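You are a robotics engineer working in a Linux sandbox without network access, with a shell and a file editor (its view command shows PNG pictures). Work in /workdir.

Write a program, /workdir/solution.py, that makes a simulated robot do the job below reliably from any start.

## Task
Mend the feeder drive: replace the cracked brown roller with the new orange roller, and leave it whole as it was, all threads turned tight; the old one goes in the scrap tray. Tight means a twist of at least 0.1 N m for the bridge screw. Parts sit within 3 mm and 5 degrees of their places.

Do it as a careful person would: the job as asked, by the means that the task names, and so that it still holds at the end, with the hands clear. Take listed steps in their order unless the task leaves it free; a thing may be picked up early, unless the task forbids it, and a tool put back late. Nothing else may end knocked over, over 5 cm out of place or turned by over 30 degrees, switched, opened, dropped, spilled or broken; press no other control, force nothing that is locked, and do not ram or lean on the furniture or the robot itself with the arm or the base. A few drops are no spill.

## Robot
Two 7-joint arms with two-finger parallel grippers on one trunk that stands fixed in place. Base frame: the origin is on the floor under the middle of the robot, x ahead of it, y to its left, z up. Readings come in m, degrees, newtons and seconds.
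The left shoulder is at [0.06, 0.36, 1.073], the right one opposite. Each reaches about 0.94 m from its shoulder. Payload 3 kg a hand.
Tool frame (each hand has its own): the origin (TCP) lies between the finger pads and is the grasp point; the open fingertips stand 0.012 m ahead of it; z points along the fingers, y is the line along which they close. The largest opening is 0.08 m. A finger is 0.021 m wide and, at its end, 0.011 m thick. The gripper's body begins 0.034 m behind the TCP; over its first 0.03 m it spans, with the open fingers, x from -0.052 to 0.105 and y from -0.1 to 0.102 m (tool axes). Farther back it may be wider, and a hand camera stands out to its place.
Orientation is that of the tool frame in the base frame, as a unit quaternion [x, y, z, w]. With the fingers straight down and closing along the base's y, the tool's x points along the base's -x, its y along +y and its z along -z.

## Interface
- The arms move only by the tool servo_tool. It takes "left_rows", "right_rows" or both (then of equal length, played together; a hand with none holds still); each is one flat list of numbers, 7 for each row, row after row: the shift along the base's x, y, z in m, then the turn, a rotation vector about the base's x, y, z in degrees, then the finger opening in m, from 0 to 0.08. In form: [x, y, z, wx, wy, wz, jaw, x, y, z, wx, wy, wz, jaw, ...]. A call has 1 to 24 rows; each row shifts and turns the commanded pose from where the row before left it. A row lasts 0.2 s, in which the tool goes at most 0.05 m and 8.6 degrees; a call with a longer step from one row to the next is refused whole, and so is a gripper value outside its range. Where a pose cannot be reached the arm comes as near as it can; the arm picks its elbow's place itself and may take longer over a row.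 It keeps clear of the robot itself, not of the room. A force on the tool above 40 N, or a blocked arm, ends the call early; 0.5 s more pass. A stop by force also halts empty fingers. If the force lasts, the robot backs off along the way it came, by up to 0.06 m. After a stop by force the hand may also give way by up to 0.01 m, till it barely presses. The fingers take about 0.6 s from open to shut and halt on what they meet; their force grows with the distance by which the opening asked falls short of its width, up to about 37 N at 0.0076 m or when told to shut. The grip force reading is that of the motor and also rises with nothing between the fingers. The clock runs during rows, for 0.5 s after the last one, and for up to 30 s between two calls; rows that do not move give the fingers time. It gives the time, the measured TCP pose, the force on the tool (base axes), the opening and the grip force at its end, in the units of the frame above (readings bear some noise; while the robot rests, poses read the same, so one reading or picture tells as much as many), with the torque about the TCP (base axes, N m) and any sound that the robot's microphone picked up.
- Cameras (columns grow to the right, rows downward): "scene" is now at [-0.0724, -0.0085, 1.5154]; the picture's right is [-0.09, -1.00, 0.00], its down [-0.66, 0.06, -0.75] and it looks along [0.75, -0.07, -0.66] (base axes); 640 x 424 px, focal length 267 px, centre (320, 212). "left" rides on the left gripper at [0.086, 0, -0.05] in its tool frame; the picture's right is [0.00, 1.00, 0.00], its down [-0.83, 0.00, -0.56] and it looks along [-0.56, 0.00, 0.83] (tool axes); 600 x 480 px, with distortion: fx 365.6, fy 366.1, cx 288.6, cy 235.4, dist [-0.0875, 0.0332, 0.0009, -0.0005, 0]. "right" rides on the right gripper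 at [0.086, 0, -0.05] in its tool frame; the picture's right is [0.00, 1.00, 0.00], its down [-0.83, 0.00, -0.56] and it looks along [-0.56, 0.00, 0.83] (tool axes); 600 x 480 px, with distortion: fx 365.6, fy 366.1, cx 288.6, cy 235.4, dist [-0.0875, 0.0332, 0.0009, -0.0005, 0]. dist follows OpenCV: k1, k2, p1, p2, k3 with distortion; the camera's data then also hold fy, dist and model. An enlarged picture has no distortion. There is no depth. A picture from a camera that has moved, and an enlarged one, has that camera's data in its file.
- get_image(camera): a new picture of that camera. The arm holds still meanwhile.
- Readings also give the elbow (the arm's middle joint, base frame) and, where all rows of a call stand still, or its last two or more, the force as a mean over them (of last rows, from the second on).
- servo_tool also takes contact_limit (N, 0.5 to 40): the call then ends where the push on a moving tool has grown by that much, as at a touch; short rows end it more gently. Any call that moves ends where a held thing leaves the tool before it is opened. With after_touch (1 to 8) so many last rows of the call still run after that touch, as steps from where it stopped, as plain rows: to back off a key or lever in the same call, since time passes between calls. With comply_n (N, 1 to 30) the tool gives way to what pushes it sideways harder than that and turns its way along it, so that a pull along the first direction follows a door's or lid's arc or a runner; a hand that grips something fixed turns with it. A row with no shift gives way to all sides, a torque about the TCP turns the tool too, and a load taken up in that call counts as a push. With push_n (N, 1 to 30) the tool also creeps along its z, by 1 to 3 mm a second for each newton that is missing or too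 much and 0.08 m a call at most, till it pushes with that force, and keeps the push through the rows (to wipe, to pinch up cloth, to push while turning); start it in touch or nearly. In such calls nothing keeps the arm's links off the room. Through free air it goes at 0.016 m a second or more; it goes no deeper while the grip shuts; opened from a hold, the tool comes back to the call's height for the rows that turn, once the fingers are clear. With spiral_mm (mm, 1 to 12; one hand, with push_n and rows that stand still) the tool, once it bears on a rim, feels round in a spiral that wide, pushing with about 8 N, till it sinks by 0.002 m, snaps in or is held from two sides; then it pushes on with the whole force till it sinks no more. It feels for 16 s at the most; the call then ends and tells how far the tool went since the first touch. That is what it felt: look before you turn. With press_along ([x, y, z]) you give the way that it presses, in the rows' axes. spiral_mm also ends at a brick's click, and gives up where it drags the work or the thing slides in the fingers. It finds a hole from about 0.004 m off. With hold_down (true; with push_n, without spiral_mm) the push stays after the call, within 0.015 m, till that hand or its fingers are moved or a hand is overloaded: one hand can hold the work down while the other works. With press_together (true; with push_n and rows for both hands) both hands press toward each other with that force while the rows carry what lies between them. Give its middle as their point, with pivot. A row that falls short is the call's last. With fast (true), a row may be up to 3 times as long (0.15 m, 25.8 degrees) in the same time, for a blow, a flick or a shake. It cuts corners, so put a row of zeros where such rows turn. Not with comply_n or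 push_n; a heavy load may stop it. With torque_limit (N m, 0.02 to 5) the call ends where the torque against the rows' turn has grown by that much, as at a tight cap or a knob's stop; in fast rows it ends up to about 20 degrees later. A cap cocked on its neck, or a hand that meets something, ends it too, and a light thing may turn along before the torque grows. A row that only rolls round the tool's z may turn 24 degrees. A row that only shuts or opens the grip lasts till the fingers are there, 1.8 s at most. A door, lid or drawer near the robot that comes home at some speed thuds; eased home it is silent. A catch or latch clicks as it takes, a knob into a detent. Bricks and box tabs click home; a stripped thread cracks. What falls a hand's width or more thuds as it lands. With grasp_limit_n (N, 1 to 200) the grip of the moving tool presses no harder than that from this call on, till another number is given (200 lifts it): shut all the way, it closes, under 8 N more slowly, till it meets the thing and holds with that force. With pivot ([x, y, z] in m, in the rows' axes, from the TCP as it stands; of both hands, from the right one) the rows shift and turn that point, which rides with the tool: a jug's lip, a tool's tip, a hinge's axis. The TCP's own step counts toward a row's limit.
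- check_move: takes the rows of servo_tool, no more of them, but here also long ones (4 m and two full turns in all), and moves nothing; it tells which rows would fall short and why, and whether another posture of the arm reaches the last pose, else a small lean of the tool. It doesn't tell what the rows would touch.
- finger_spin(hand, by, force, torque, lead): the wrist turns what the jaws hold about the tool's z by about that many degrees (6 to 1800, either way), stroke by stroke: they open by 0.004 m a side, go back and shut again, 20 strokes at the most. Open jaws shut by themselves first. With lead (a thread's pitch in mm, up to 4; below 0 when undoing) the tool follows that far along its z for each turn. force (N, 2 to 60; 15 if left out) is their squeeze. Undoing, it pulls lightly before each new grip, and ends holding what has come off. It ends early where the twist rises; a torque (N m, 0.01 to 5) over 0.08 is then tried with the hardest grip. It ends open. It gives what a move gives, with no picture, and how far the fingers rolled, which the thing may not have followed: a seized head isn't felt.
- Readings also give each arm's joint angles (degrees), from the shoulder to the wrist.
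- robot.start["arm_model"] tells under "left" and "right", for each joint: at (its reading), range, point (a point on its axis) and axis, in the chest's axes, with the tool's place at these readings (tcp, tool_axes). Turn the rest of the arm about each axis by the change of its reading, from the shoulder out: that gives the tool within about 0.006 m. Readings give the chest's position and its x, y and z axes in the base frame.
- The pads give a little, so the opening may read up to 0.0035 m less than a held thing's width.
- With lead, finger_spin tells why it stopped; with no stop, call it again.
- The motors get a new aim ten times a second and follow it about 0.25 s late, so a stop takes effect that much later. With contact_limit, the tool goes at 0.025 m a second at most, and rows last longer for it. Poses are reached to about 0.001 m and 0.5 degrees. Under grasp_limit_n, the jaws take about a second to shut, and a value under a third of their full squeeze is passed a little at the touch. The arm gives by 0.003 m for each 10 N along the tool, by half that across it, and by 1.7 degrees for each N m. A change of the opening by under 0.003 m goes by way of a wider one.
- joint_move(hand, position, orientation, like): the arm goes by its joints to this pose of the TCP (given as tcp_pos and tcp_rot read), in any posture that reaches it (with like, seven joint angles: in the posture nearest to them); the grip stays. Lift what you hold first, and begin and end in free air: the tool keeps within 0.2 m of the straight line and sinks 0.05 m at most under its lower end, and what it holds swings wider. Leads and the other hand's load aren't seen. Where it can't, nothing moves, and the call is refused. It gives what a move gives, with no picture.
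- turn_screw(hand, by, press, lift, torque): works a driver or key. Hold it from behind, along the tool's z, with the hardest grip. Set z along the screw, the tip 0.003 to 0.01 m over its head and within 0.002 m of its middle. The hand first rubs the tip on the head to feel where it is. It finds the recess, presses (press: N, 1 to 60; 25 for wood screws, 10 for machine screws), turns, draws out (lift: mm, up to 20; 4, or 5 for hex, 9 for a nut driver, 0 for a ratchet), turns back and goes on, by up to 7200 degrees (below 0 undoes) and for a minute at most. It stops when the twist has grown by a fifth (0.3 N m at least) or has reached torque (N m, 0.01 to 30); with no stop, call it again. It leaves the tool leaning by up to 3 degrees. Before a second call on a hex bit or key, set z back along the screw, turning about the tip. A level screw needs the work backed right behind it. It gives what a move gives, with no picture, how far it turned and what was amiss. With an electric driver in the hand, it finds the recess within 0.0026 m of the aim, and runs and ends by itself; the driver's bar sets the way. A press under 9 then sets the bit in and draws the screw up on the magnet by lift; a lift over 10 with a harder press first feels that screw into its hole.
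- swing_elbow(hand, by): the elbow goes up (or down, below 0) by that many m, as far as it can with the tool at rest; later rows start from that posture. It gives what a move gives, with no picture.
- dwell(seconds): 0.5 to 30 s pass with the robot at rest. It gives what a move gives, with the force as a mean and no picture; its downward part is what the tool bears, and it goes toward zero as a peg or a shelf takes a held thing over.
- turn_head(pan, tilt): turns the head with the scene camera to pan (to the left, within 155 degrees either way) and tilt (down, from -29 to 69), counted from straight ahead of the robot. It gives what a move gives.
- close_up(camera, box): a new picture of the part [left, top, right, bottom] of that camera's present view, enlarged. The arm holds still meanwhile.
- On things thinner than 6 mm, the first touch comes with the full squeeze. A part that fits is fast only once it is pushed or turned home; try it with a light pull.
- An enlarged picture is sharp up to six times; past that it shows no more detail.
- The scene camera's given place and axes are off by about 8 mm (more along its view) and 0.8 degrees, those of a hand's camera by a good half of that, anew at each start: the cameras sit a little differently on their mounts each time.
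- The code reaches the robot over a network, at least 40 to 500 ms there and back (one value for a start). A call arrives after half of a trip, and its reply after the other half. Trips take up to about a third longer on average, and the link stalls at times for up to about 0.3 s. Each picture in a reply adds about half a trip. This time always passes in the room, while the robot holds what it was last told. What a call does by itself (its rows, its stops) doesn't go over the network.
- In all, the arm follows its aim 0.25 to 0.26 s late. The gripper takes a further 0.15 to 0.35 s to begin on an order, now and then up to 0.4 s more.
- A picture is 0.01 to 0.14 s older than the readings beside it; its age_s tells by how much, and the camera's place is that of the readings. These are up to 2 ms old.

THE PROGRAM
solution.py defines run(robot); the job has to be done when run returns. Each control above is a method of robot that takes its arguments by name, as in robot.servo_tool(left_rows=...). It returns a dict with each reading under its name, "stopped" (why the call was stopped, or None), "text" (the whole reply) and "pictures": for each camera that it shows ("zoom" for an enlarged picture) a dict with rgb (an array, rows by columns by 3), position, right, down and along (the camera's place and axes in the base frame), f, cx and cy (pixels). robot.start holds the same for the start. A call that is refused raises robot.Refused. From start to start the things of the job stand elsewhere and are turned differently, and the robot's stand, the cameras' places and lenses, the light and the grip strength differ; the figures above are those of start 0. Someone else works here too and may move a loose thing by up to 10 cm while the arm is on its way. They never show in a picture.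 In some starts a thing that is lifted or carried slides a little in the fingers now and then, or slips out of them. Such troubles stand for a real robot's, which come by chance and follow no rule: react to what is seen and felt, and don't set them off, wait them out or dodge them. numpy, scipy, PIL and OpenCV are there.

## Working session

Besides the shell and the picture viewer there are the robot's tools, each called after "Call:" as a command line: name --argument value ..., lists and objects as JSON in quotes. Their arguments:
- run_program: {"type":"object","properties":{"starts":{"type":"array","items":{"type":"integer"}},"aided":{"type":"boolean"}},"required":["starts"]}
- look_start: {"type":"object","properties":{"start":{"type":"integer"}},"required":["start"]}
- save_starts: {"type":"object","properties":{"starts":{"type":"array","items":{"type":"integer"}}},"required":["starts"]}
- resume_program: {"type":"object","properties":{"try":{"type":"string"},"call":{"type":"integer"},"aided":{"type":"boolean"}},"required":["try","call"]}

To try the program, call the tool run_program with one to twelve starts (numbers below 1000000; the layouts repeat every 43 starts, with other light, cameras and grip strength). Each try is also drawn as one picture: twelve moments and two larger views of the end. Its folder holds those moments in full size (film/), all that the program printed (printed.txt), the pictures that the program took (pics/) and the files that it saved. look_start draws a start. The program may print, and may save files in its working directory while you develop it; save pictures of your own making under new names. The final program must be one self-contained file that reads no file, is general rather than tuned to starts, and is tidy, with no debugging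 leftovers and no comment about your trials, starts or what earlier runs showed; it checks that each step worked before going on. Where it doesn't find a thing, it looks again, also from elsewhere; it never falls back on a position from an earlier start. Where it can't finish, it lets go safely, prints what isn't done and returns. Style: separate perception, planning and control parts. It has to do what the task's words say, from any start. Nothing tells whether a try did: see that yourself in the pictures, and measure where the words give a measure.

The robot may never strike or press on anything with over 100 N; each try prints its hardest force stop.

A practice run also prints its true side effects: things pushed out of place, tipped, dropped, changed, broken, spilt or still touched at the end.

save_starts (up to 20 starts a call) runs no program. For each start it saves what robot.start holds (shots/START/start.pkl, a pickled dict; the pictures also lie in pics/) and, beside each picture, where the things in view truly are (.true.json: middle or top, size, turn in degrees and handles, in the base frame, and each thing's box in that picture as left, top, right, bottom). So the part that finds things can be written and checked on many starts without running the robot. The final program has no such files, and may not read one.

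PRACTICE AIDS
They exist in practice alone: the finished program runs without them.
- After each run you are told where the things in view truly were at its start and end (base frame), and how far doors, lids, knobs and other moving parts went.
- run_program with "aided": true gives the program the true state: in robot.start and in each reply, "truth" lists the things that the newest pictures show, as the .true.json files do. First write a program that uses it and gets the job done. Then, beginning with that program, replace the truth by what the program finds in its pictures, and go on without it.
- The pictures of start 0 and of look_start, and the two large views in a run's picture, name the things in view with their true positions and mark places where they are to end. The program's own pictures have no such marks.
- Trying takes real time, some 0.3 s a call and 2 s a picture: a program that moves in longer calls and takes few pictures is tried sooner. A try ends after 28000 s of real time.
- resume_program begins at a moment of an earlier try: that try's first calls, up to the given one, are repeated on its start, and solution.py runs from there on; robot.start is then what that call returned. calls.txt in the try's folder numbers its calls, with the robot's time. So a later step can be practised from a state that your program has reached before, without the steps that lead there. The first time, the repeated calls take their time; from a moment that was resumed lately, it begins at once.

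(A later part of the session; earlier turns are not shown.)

View /workdir/m.png

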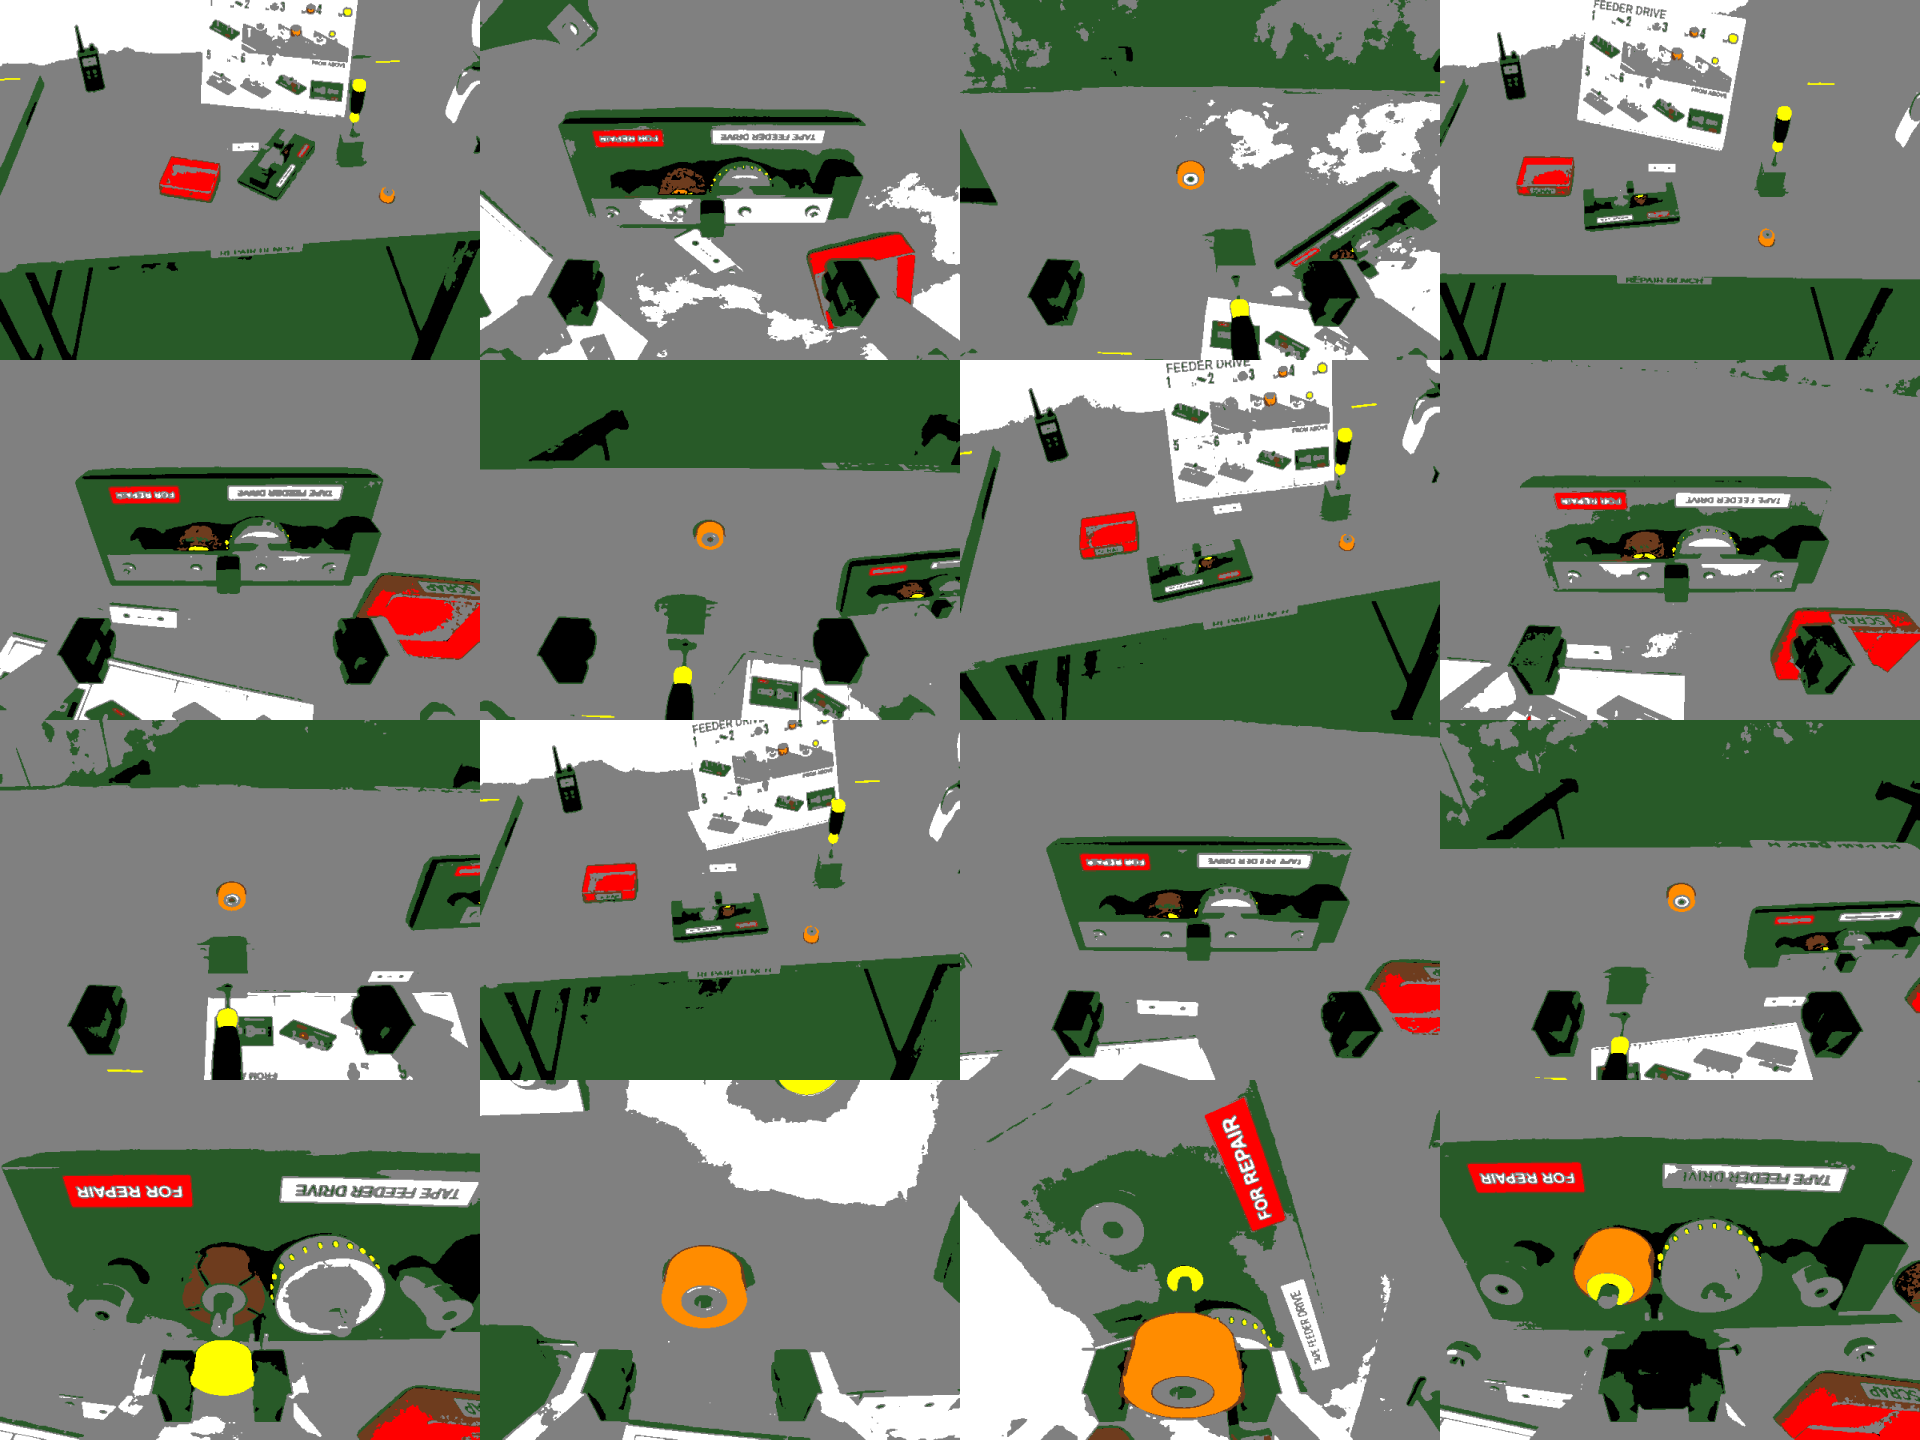

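```bash
cd /workdir && ls -la . dev src && cat src/1_geometry.py && cat dev/core.py
```

```text
.:
total 528
drwxr-xr-x  8 agent agent   4096 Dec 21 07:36 .
drwxr-xr-x 22 root  root    4096 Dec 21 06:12 ..
drwxr-xr-x  2 agent agent   4096 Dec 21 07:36 dev
-rw-r--r--  1 agent agent 457622 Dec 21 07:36 m.png
-rw-r--r--  1 agent agent    600 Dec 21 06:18 mont.py
-rw-r--r--  1 agent agent   2510 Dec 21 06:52 o.txt
drwxr-xr-x  2 agent agent   4096 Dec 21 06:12 pics
-rw-r--r--  1 agent agent    946 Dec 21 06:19 reach.py
drwxr-xr-x 41 agent agent   4096 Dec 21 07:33 runs
drwxr-xr-x 22 agent agent   4096 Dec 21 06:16 shots
-rw-r--r--  1 agent agent  16224 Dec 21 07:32 solution.py
drwxr-xr-x  2 agent agent   4096 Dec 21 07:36 src
drwxr-xr-x  3 agent agent   4096 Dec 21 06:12 start0
-rw-r--r--  1 agent agent  18418 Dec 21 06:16 truth20.txt

dev:
total 15284
drwxr-xr-x 2 agent agent     4096 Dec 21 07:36 .
drwxr-xr-x 8 agent agent     4096 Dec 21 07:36 ..
-rw-r--r-- 1 agent agent    14812 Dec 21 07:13 core.py
-rw-r--r-- 1 agent agent      631 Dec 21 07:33 data.py
-rw-r--r-- 1 agent agent 15571464 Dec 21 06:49 fingers.pkl
-rwxr-xr-x 1 agent agent      232 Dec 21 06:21 last.sh
-rw-r--r-- 1 agent agent        0 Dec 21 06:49 log.txt
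-rw-r--r-- 1 agent agent     1237 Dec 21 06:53 run17.py
-rw-r--r-- 1 agent agent      538 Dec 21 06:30 t1.py
-rw-r--r-- 1 agent agent     2255 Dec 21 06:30 t2.py
-rw-r--r-- 1 agent agent      807 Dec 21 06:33 t3.py
-rw-r--r-- 1 agent agent      698 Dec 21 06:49 t4.py
-rw-r--r-- 1 agent agent     1478 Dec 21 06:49 t5.py
-rw-r--r-- 1 agent agent      495 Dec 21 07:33 t6.py
-rw-r--r-- 1 agent agent     1555 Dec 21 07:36 t7.py
-rw-r--r-- 1 agent agent     2749 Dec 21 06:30 vis.py
-rwxr-xr-x 1 agent agent       62 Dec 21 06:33 x.sh
-rw-r--r-- 1 agent agent     3607 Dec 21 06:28 xlib.py

src:
total 12
drwxr-xr-x 2 agent agent 4096 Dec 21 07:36 .
drwxr-xr-x 8 agent agent 4096 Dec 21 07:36 ..
-rw-r--r-- 1 agent agent 2477 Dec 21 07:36 1_geometry.py
"""Mend the feeder drive: swap its cracked roller for the new one.

The fingers undo and run in the two bridge screws, which ride in the bridge while it is off; the screwdriver
tightens them. Lengths are in metres and angles in degrees; a pose is a 4 x 4 matrix.
"""
from dataclasses import dataclass

import cv2
import numpy as np
from numpy.linalg import inv, norm
from scipy.ndimage import distance_transform_edt, gaussian_filter1d
from scipy.optimize import least_squares
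from scipy.spatial import ConvexHull
from scipy.spatial.transform import Rotation


# ======================================================================================================================
# Geometry
# ======================================================================================================================

def pose(position=(0, 0, 0), rotation=np.eye(3)):
    matrix = np.eye(4)
    matrix[:3, :3], matrix[:3, 3] = rotation, position
    return matrix


def turn(axis, angle):
    return Rotation.from_euler(axis, angle, degrees=True).as_matrix()


def flat(position, yaw=0):
    return pose(position, turn("z", yaw))


def twist(step):
    return pose(step[:3], Rotation.from_rotvec(step[3:], degrees=True).as_matrix())


def raised(frame, height):
    return pose((0, 0, height)) @ frame


def apply(frame, points):
    return np.asarray(points, float) @ frame[:3, :3].T + frame[:3, 3]


def heading(vector):
    return np.degrees(np.arctan2(vector[1], vector[0]))


def yaw_of(frame):
    return heading(frame[:, 0])


def tilt_of(frame):
    return np.degrees(np.arccos(min(1, abs(frame[2, 2]))))


def levelled(frame):
    return flat(frame[:3, 3], yaw_of(frame))


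def wrap(angle, middle=0, period=360):
    return (angle - middle + period / 2) % period + middle - period / 2


def align(source, target):
    """The smallest rotation that turns one direction into another."""
    return Rotation.align_vectors([target], [source])[0].as_matrix()


def grid(xs, ys, zs):
    return np.array([(x, y, z) for x in np.ravel(xs) for y in np.ravel(ys) for z in np.ravel(zs)], float)


def rectangle(xs, ys, z):
    return grid(xs, ys, z)[[0, 2, 3, 1]]


def circle(radius, centre=(0, 0, 0), count=32):
    angles = np.linspace(0, 2 * np.pi, count, endpoint=False)
    return radius * np.c_[np.cos(angles), np.sin(angles), np.zeros(count)] + centre


def cylinder(radius, bottom, top):
    return np.vstack([circle(radius, (0, 0, bottom)), circle(radius, (0, 0, top))])


import numpy as np, cv2, pickle
from scipy.spatial.transform import Rotation as Rot
from scipy.ndimage import gaussian_filter1d
from scipy.optimize import least_squares
np.set_printoptions(precision=4,suppress=True,linewidth=150)
_LOG=open('log.txt','w')
def log(*a):
    _LOG.write(' '.join(str(x) for x in a)+'\n'); _LOG.flush()

def pose(t=(0,0,0),R=np.eye(3)):
    T=np.eye(4); T[:3,:3]=R; T[:3,3]=t; return T
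def turn(axis,deg): return Rot.from_euler(axis,deg,degrees=True).as_matrix()
def twist(x): return pose(x[:3],Rot.from_rotvec(x[3:]).as_matrix())
def untwist(T): return np.r_[T[:3,3],Rot.from_matrix(T[:3,:3]).as_rotvec()]
def apply(T,P): return np.asarray(P,float)@T[:3,:3].T+T[:3,3]
inv=np.linalg.inv
DOWN=np.diag([-1.,1,-1])
def hand_pose(p,yaw=0,tilt=0): return pose(p,turn('z',yaw)@turn('y',tilt)@DOWN)
def yaw_of(T): return np.degrees(np.arctan2(T[1,0],T[0,0]))
MOUNT=pose([.086,0,-.05],Rot.from_matrix(np.array([[0,1,0],[-.8272,0,-.5619],[-.5619,0,.8272]]).T).as_matrix())

class View:
    def __init__(s,p,T=None):
        s.img=p['rgb'].astype(np.float32)
        s.T=pose(p['position'],Rot.from_matrix(np.array([p['right'],p['down'],p['along']]).T).as_matrix()) if T is None else T
        s.f=np.array([p['f'],p.get('fy',p['f'])]); s.c=np.array([p['cx'],p['cy']]); s.d=np.array(p.get('dist',np.zeros(5)),float)
    def proj(s,P):
        q=(np.asarray(P)-s.T[:3,3])@s.T[:3,:3]
        x,y=q[...,0]/q[...,2],q[...,1]/q[...,2]; r=x*x+y*y; k1,k2,p1,p2,k3=s.d
        g=1+r*(k1+r*(k2+r*k3))
        return np.stack([x*g+2*p1*x*y+p2*(r+2*x*x),y*g+p1*(r+2*y*y)+2*p2*x*y],-1)*s.f+s.c
    def ray(s,uv):
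        n=((np.asarray(uv,float)-s.c)/s.f).reshape(-1,1,2)
        n=cv2.undistortPointsIter(n,np.eye(3),s.d,None,None,(3,20,1e-9)).reshape(np.shape(uv))
        return np.concatenate([n,np.ones_like(n[...,:1])],-1)@s.T[:3,:3].T
    def on_plane(s,uv,z):
        d=s.ray(uv); return s.T[:3,3]+d*((z-s.T[2,3])/d[...,2:])
    def sample(s,uv):
        uv=uv.astype(np.float32)-np.float32(.5)
        return cv2.remap(s.img,uv[...,0],uv[...,1],cv2.INTER_CUBIC)

GREY=np.array([1,1,1])/3; RED=np.array([1,-.5,-.5])
def seg(a,b,n,w,inset=.08):
    a=np.array(a,float);b=np.array(b,float);t=np.linspace(inset,1-inset,n)[:,None]
    return np.hstack([a+(b-a)*t,np.tile((b-a)/np.linalg.norm(b-a),(n,1)),np.tile(w,(n,1))])
def box(u0,u1,v0,v1,z,nu,nv,w):
    c=[(u0,v0,z),(u1,v0,z),(u1,v1,z),(u0,v1,z)]
    return np.vstack([seg(c[i],c[(i+1)%4],nv if i%2 else nu,w) for i in range(4)])
def edges(v,P,T,W,reach,least=4):
    uv=v.proj(P); t=v.proj(P+T*1e-4)-uv; t/=np.linalg.norm(t,axis=1,keepdims=True)
    n=np.stack([-t[:,1],t[:,0]],1)
    s=np.arange(-reach-2,reach+2.01,.5)
    pr=sum(v.sample(uv[:,None]+n[:,None]*s[None,:,None]+t[:,None]*k) for k in(-1,0,1))/3
    g=-gaussian_filter1d((pr*W[:,None]).sum(2),1.2,axis=1,order=1)*2
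    i=g[:,4:-4].argmax(1)+4; r=np.arange(len(i))
    a,b,c=g[r,i-1],g[r,i],g[r,i+1]; d=s[i]+.5*np.clip(.5*(a-c)/np.minimum(a-2*b+c,-1e-6),-1,1)
    H,Wd=v.img.shape[:2]
    ok=(b>least)&(i>4)&(i<len(s)-5)&(uv[:,0]>4)&(uv[:,0]<Wd-4)&(uv[:,1]>4)&(uv[:,1]<H-4)
    return uv+n*d[:,None],n,ok
ZP,ZB=.016,.051
LABELS=np.vstack([box(-.08,0,-.0494,-.0382,ZP,16,4,GREY),box(.035,.085,-.0498,-.0358,ZP,10,4,RED)])
PLATE=box(-.11,.11,-.055,.055,ZP-.0015,20,10,-GREY)
BRIDGE=box(-.082,.082,-.012,.012,ZB,24,5,GREY)
def facing_away(E,v,T,margin=0):
    return ((apply(inv(T),v.T[:3,3])-E[:,:3])*np.cross(E[:,3:6],[0,0,1])).sum(1)<margin
def drive_edges(v,T,bridge=True):
    return np.vstack([LABELS,PLATE[facing_away(PLATE,v,T)]]+([BRIDGE[facing_away(BRIDGE,v,T,.04)]] if bridge else []))
def fit(v,E,T,sigma,reaches=(12,8,5,3,2)):
    sigma=np.array(sigma,float); x=np.zeros(6)
    for reach in reaches:
        M=T@twist(x*sigma)
        e,n,ok=edges(v,apply(M,E[:,:3]),E[:,3:6]@M[:3,:3].T,E[:,6:],reach)
        P,e,n=E[ok,:3],e[ok],n[ok]
        r=least_squares(lambda x:np.r_[((v.proj(apply(T@twist(x*sigma),P))-e)*n).sum(1),x*.2],x,loss='cauchy',f_scale=max(.2,reach/6-.2)); x=r.x
    return T@twist(x*sigma),(np.abs(r.fun[:-6])<.5).sum()/len(E)
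FREE=[.01,.01,.01,.02,.02,.04]

class Arm:
    def __init__(s,robot,side):
        s.robot=robot; s.side=side; s.mount=MOUNT.copy()
        s.r=robot.start if side+'_tcp_pos' in robot.start else robot.dwell(seconds=.5)
        s.aim=s.measured(); s.jaw=0 if s.read('grasp_force')>5 else min(.08,s.read('finger_gap')); s.pics=[]
    def read(s,k): return np.array(s.r[s.side+'_'+k])
    def measured(s): return pose(s.read('tcp_pos'),Rot.from_quat(s.read('tcp_rot')).as_matrix())
    @property
    def at(s): return s.aim[:3,3].copy()
    def note(s,tag):
        r=s.r; extra=[l for l in r['text'].split('\n') if not l.startswith(('left_','right_','chest','head','t:','left joints','right joints','truth'))]
        M=s.measured()
        log(s.side[0],tag,'t=%.1f'%r['t'],np.round(M[:3,3]*1e3,1),'ang',np.round(np.r_[M[:2,2]*57.3,yaw_of(M@pose(R=DOWN))],1),'F',s.read('wrist_force'),'M',s.read('moment'),'gap',s.read('finger_gap'),s.read('grasp_force'),' | '.join(extra).replace("; the commanded pose now lies on the row's line, as far along as the tool got",''))
    def play(s,rows,tag='rows',**k):
        for i in range(0,len(rows),24):
            part=np.array(rows[i:i+24],float)
            s.r=s.robot.servo_tool(**{s.side+'_rows':part.ravel().tolist()},**k); s.note(tag)
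            if s.r['stopped'] or 'out of reach' in s.r['text'] or 'push_n' in k or 'comply_n' in k:
                s.aim=s.measured()
                if s.r['stopped']: return False
            else:
                for w in part: s.aim=pose(s.at+w[:3],Rot.from_rotvec(w[3:6],degrees=True).as_matrix()@s.aim[:3,:3])
        return True
    def rows_to(s,T,step=.04,start=None):
        A=s.aim if start is None else start
        d=T[:3,3]-A[:3,3]; w=Rot.from_matrix(T[:3,:3]@A[:3,:3].T).as_rotvec(degrees=True)
        n=int(max(np.linalg.norm(d)/step,np.linalg.norm(w)/8))+1
        return [np.r_[d/n,w/n,s.jaw]]*n
    def still(s,n): return [np.r_[np.zeros(6),s.jaw]]*n
    def go(s,T,step=.04,hold=3,jaw=None,**k):
        if jaw is not None: s.jaw=jaw
        return s.play(s.rows_to(T,step)+s.still(hold),'go',**k)
    def by(s,d,**k): return s.go(pose(d)@s.aim,**k)
    def grip(s,jaw,**k):
        s.jaw=jaw; return s.play(s.still(2),'grip',**k)
    def call(s,name,**k):
        s.r=getattr(s.robot,name)(hand=s.side,**k); s.aim=s.measured(); s.note(name); return s.r
    def look(s,at=None,width=None):
        T=s.aim@s.mount
        if at is None: r=s.robot.get_image(camera=s.side)
        else:
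            u,v=s.last_proj(at); h=width*.8; u=np.clip(u,width/2,600-width/2); v=np.clip(v,h/2,480-h/2)
            r=s.robot.close_up(camera=s.side,box=[float(u-width/2),float(v-h/2),float(u+width/2),float(v+h/2)])
        p=list(r['pictures'].values())[0]; s.truth=r.get('truth'); s.pics.append((p,s.aim.copy(),s.measured(),s.mount.copy()))
        return View(p,T)
    def last_proj(s,P):
        q=apply(inv(s.aim@s.mount),P); return q[:2]/q[2]*365.8+[288.6,235.4]
    def view_pose(s,P,yaw,tilt,dist):
        T=hand_pose([0,0,0],yaw,tilt); C=T@s.mount
        T[:3,3]=np.array(P)-C[:3,2]*dist-C[:3,3]; return T
def truth(tl,name):
    return [t for t in tl if name in t['name']]
def show(tl,*names):
    for t in tl or []:
        if any(n in t['name']+' ' for n in names): log('      ',t['name'],t.get('centre'),t.get('yaw'),t.get('tilt'),t.get('foot_top_z'))
class Scene:
    def __init__(s,robot): s.robot=robot; s.v=View(robot.get_image(camera='scene')['pictures']['scene'])
    def zoom(s,P,w=60,*names):
        u,v=s.v.proj(P); h=w*424/640
        r=s.robot.close_up(camera='scene',box=[float(u-w/2),float(v-h/2),float(u+w/2),float(v+h/2)]); show(r.get('truth'),*names); s.truth=r.get('truth')
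        return View(r['pictures']['zoom'])
def calibrate(samples,T0,mount):
    """samples: (hand pose, drive pose in camera)"""
    def res(x):
        M=mount@twist(x[:6]); B=pose(T0[:3,3]+x[6:9],turn('z',yaw_of(T0)+np.degrees(x[9])))
        return np.concatenate([untwist(inv(B)@H@M@C)/([.0003]*3+[.002]*3) for H,C in samples]+[x[:6]/([.006]*3+[.01]*3)])
    r=least_squares(res,np.zeros(10),x_scale=.001); x=r.x
    return mount@twist(x[:6]),pose(T0[:3,3]+x[6:9],turn('z',yaw_of(T0)+np.degrees(x[9]))),r.fun[:-6].reshape(-1,6)*([.3]*3+[.115]*3)
def quick_cal(A,T0,yaws=(60,0,-70)):
    S=[]
    for yw in yaws:
        A.go(A.view_pose(apply(T0,[0,-.01,.02]),yw,0,.21)); v=A.look(); T,q=fit(v,drive_edges(v,T0),T0,FREE); log('q',q); S.append((A.measured(),inv(v.T)@T))
    M,B,r=calibrate(S,T0,MOUNT); M[2,3]+=B[2,3]-.74; B[2,3]=.74; A.mount=M; log('mount',repr(untwist(inv(MOUNT)@M).round(5).tolist()),B[:3,3],yaw_of(B)); return B
LEVEL=[.01,.01,.01,.002,.002,.04]
def drive(A,B,bridge=True):
    v=A.look(); T,q=fit(v,drive_edges(v,B,bridge),B,LEVEL); log('drive',np.round(T[:3,3]*1e3,2),round(yaw_of(T),2),round(q,2)); return T

def pads(gap):
    a,b,z1,z2,s1,s3=.0086,-.0081,.01084,-.0048,.0094,.008; out=[]
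    for sg in(1,-1):
        y=lambda s:sg*(gap/2+s)
        L=[((a,y(.002),z1),(a,y(s1-.001),z1),5),((a,y(s1),z1),(a+.0001,y(s1),z2),10),((a+.0001,y(s3),z2),(b,y(s3),z2),8),((b,y(s3-.001),z2),(b,y(.003),z2),5)]
        for p,q,n in L: out.append(seg(p,q,n,-GREY,.12) if sg<0 else seg(q,p,n,-GREY,.12))
    return np.vstack(out)
def coarse_shift(v,E,T,reach=32):
    P=apply(T,E[:,:3]); uv=v.proj(P); t=v.proj(P+E[:,3:6]@T[:3,:3].T*1e-4)-uv; t/=np.linalg.norm(t,axis=1,keepdims=True); n=np.stack([-t[:,1],t[:,0]],1)
    g=np.mgrid[-reach:reach+1:1.5,-reach:reach+1:1.5].reshape(2,-1).T
    s=((v.sample(uv[None]+g[:,None]-n*1.5)-v.sample(uv[None]+g[:,None]+n*1.5))*E[:,6:]).sum(2)
    d=g[np.clip(s,-20,20).sum(1).argmax()]
    c=P.mean(0); z=apply(inv(v.T),c)[2]; u=v.proj(c)
    return pose((v.ray(u+d)-v.ray(u))*z)@T
def finger_cal(A,v):
    E=pads(float(A.read('finger_gap'))); T=v.T@inv(A.mount)
    T,q=fit(v,E,coarse_shift(v,E,T),[.005,.005,.005,1e-5,1e-5,.01]); A.mount=inv(T)@v.T; return q
def hand_cal(A,B):
    ups=[]
    for k in range(2):
        A.go(A.view_pose(apply(B,[0,-.01,.02]),yaw_of(B)+90+(k-.5)*30,0,.21)); v=A.look(); E=drive_edges(v,B)
        T,q=fit(v,E,coarse_shift(v,E,B),FREE); ups.append(((inv(v.T)@T)[:3,2],A.measured()[2,:3]))
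        Rm=Rot.align_vectors([np.mean([u[1] for u in ups],0)],[A.mount[:3,:3]@np.mean([u[0] for u in ups],0)])[0].as_matrix()
        A.mount[:3,:3]=Rm@A.mount[:3,:3]; C=inv(v.T)@T
        q2=finger_cal(A,v); T=A.measured()@A.mount@C; B=pose(T[:3,3],turn('z',yaw_of(T)))
        log('cal',round(q,2),round(q2,2),np.round(A.mount[:3,3]*1e3,2),np.round(B[:3,3]*1e3,1),round(yaw_of(B),2))
    return B
def level(T): return pose(T[:3,3],turn('z',yaw_of(T)))
def drive(A,B,bridge=True):
    A.aim[:3,:3]=A.measured()[:3,:3]
    v=A.look(); E=drive_edges(v,B,bridge); T,q=fit(v,E,B,LEVEL,(6,4,2,2)); log('   drive',np.round(T[:3,3]*1e3,2),round(yaw_of(T),2),round(q,2)); return level(T)
def tip_ray(A,guess):
    v=A.look(apply(A.aim,guess),200); g=v.img.mean(2); P=apply(A.aim,guess); k=v.f[0]/apply(inv(v.T),P)[2]*.001
    b=cv2.blur(g,(int(3*k),int(3*k))); d=int(6*k); e=int(5*k)
    resp=np.minimum(np.minimum(np.roll(b,d,1),np.roll(b,-d,1)),np.roll(b,e,0))-b
    y,x=np.unravel_index(resp.argmax(),g.shape)
    m=g[y-d:y+d,x-d:x+d]<b[y,x]+resp[y,x]/2
    w=m.sum(1); top=np.argmax(w>2.5*k); rows=m[top+int(1.5*k):top+int(4*k)]
    uv=np.array([x-d+np.nonzero(rows)[1].mean()+.5,y-d+top-.2*k]); log('   tip px',uv,resp.max(),k)
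    return inv(A.aim)[:3,:3]@v.ray(uv)
def measure_tip(A,spot,table):
    A.go(hand_pose([*spot,1.0])); A.go(hand_pose([*spot,table+.19])); ray=tip_ray(A,[0,0,.18])
    A.play([np.r_[0,0,-.002,0,0,0,0]]*12,'touch',contact_limit=3); depth=A.measured()[2,3]-table
    A.by([0,0,.09]); o=A.mount[:3,3]; tip=o+ray*(depth-o[2])/ray[2]; log('tip',tip*1e3); return tip
def roll(A,tip,deg,step=24,head=0,tail=0,lift=0,**k):
    n=int(np.ceil(abs(deg)/step)); z=A.aim[:3,2]
    rows=[np.r_[0,0,lift,0,0,0,0]]*head+[np.r_[0,0,0,-z*deg/n,0]]*n+A.still(tail)
    A.r=A.robot.servo_tool(right_rows=np.ravel(rows).tolist(),pivot=(A.aim[:3,:3]@tip).tolist(),**k); A.aim=A.measured(); A.note('roll')
def tip_to(A,tip,P,yaw,**k):
    T=hand_pose([0,0,0],yaw); T[:3,3]=P-T[:3,:3]@tip; return A.go(T,**k)
def hyaw(A): return yaw_of(A.aim@pose(R=DOWN))
def undo(A,tip,B,u,S=284):
    tip_to(A,tip,apply(B,[u,0,.085]),0)
    lo=A.read('joint angles')[6]-119+22; tip_to(A,tip,apply(B,[u,0,.085]),lo,hold=0)
    for i in range(7):
        h=.056+min(.004,i*.00075)
        tip_to(A,tip,apply(B,[u,0,h+.003]),lo); B=drive(A,B); tip_to(A,tip,apply(B,[u,0,h+.001]),lo,hold=0)
        roll(A,tip,S,head=4,tail=2,push_n=8); log('   in',np.round(apply(inv(B)@A.aim,tip)*1e3,1)); show(A.r.get('truth'),'screw ')
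        roll(A,tip,-S,head=2,lift=.0055)
    tip_to(A,tip,apply(B,[u,0,.085]),0); return B
def roll(A,tip,deg,step=22,head=0,tail=0,lift=0,**k):
    n=int(np.ceil(abs(deg)/step)); z=A.measured()[:3,2]
    rows=[np.r_[0,0,lift,0,0,0,0]]*head+[np.r_[0,0,0,-z*deg/n,0]]*n+A.still(tail)
    A.r=A.robot.servo_tool(right_rows=np.ravel(rows).tolist(),pivot=(A.aim[:3,:3]@tip).tolist(),**k); A.aim=A.measured(); A.note('roll')
def upright(tip,P,yaw):
    Rm=turn('z',yaw)@DOWN@Rot.align_vectors([[0,0,1]],[tip])[0].as_matrix()
    return pose(np.array(P)-Rm@tip,Rm)
def tip_to(A,tip,P,yaw,**k): return A.go(upright(tip,P,yaw),**k)
def roll(A,tip,deg,step=24,head=0,tail=0,lift=0,**k):
    n=int(np.ceil(abs(deg)/step))
    rows=[np.r_[0,0,lift,0,0,0,0]]*head+[np.r_[0,0,0,0,0,deg/n,0]]*n+A.still(tail)
    return A.play(rows,'roll',**k)
def yaws(A): return [(t['yaw'],t['centre'][2]) for t in A.r.get('truth',[]) if 'screw ' in t['name']+' ' or 'base' in t['name']]
def spin(A,deg,rise=0,**k):
    n=int(np.ceil(abs(deg)/24))
    return A.play([np.r_[0,0,rise/n,0,0,deg/n,A.jaw]]*n,'spin',**k)
def finger_undo(A,B,u,S=290):
    A.go(hand_pose(apply(B,[u,0,.10]),0),jaw=.019); B=drive(A,B)
    lo=A.read('joint angles')[6]-119+18; spin(A,lo)
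    A.go(hand_pose(apply(B,[u,0,.0645]),lo),step=.01)
    for i in range(9):
        A.grip(0); spin(A,S,S/360*.001); log('    ',yaws(A))
        if i>=4:
            A.by([0,0,.002],hold=3); log('    ',yaws(A)); free=A.read('wrist_force')[2]>-2.5; A.by([0,0,-.002],hold=0)
        A.grip(.019)
        if i>=4 and free: break
        spin(A,-S,-S/360*.001)
    A.by([0,0,.035],hold=0); spin(A,-lo-S); return B
def inview(v,E,T):
    uv=v.proj(apply(T,E[:,:3])); H,W=v.img.shape[:2]; return E[(uv[:,0]>8)&(uv[:,0]<W-8)&(uv[:,1]>8)&(uv[:,1]<H-8)]
def drive(A,B,bridge=True):
    A.aim[:3,:3]=A.measured()[:3,:3]
    v=A.look(); E=inview(v,drive_edges(v,B,bridge),B); T,q=fit(v,E,coarse_shift(v,E,B),LEVEL,(8,5,3,2,2)); log('   drive',np.round(T[:3,3]*1e3,2),round(yaw_of(T),2),round(q,2)); return level(T)
```

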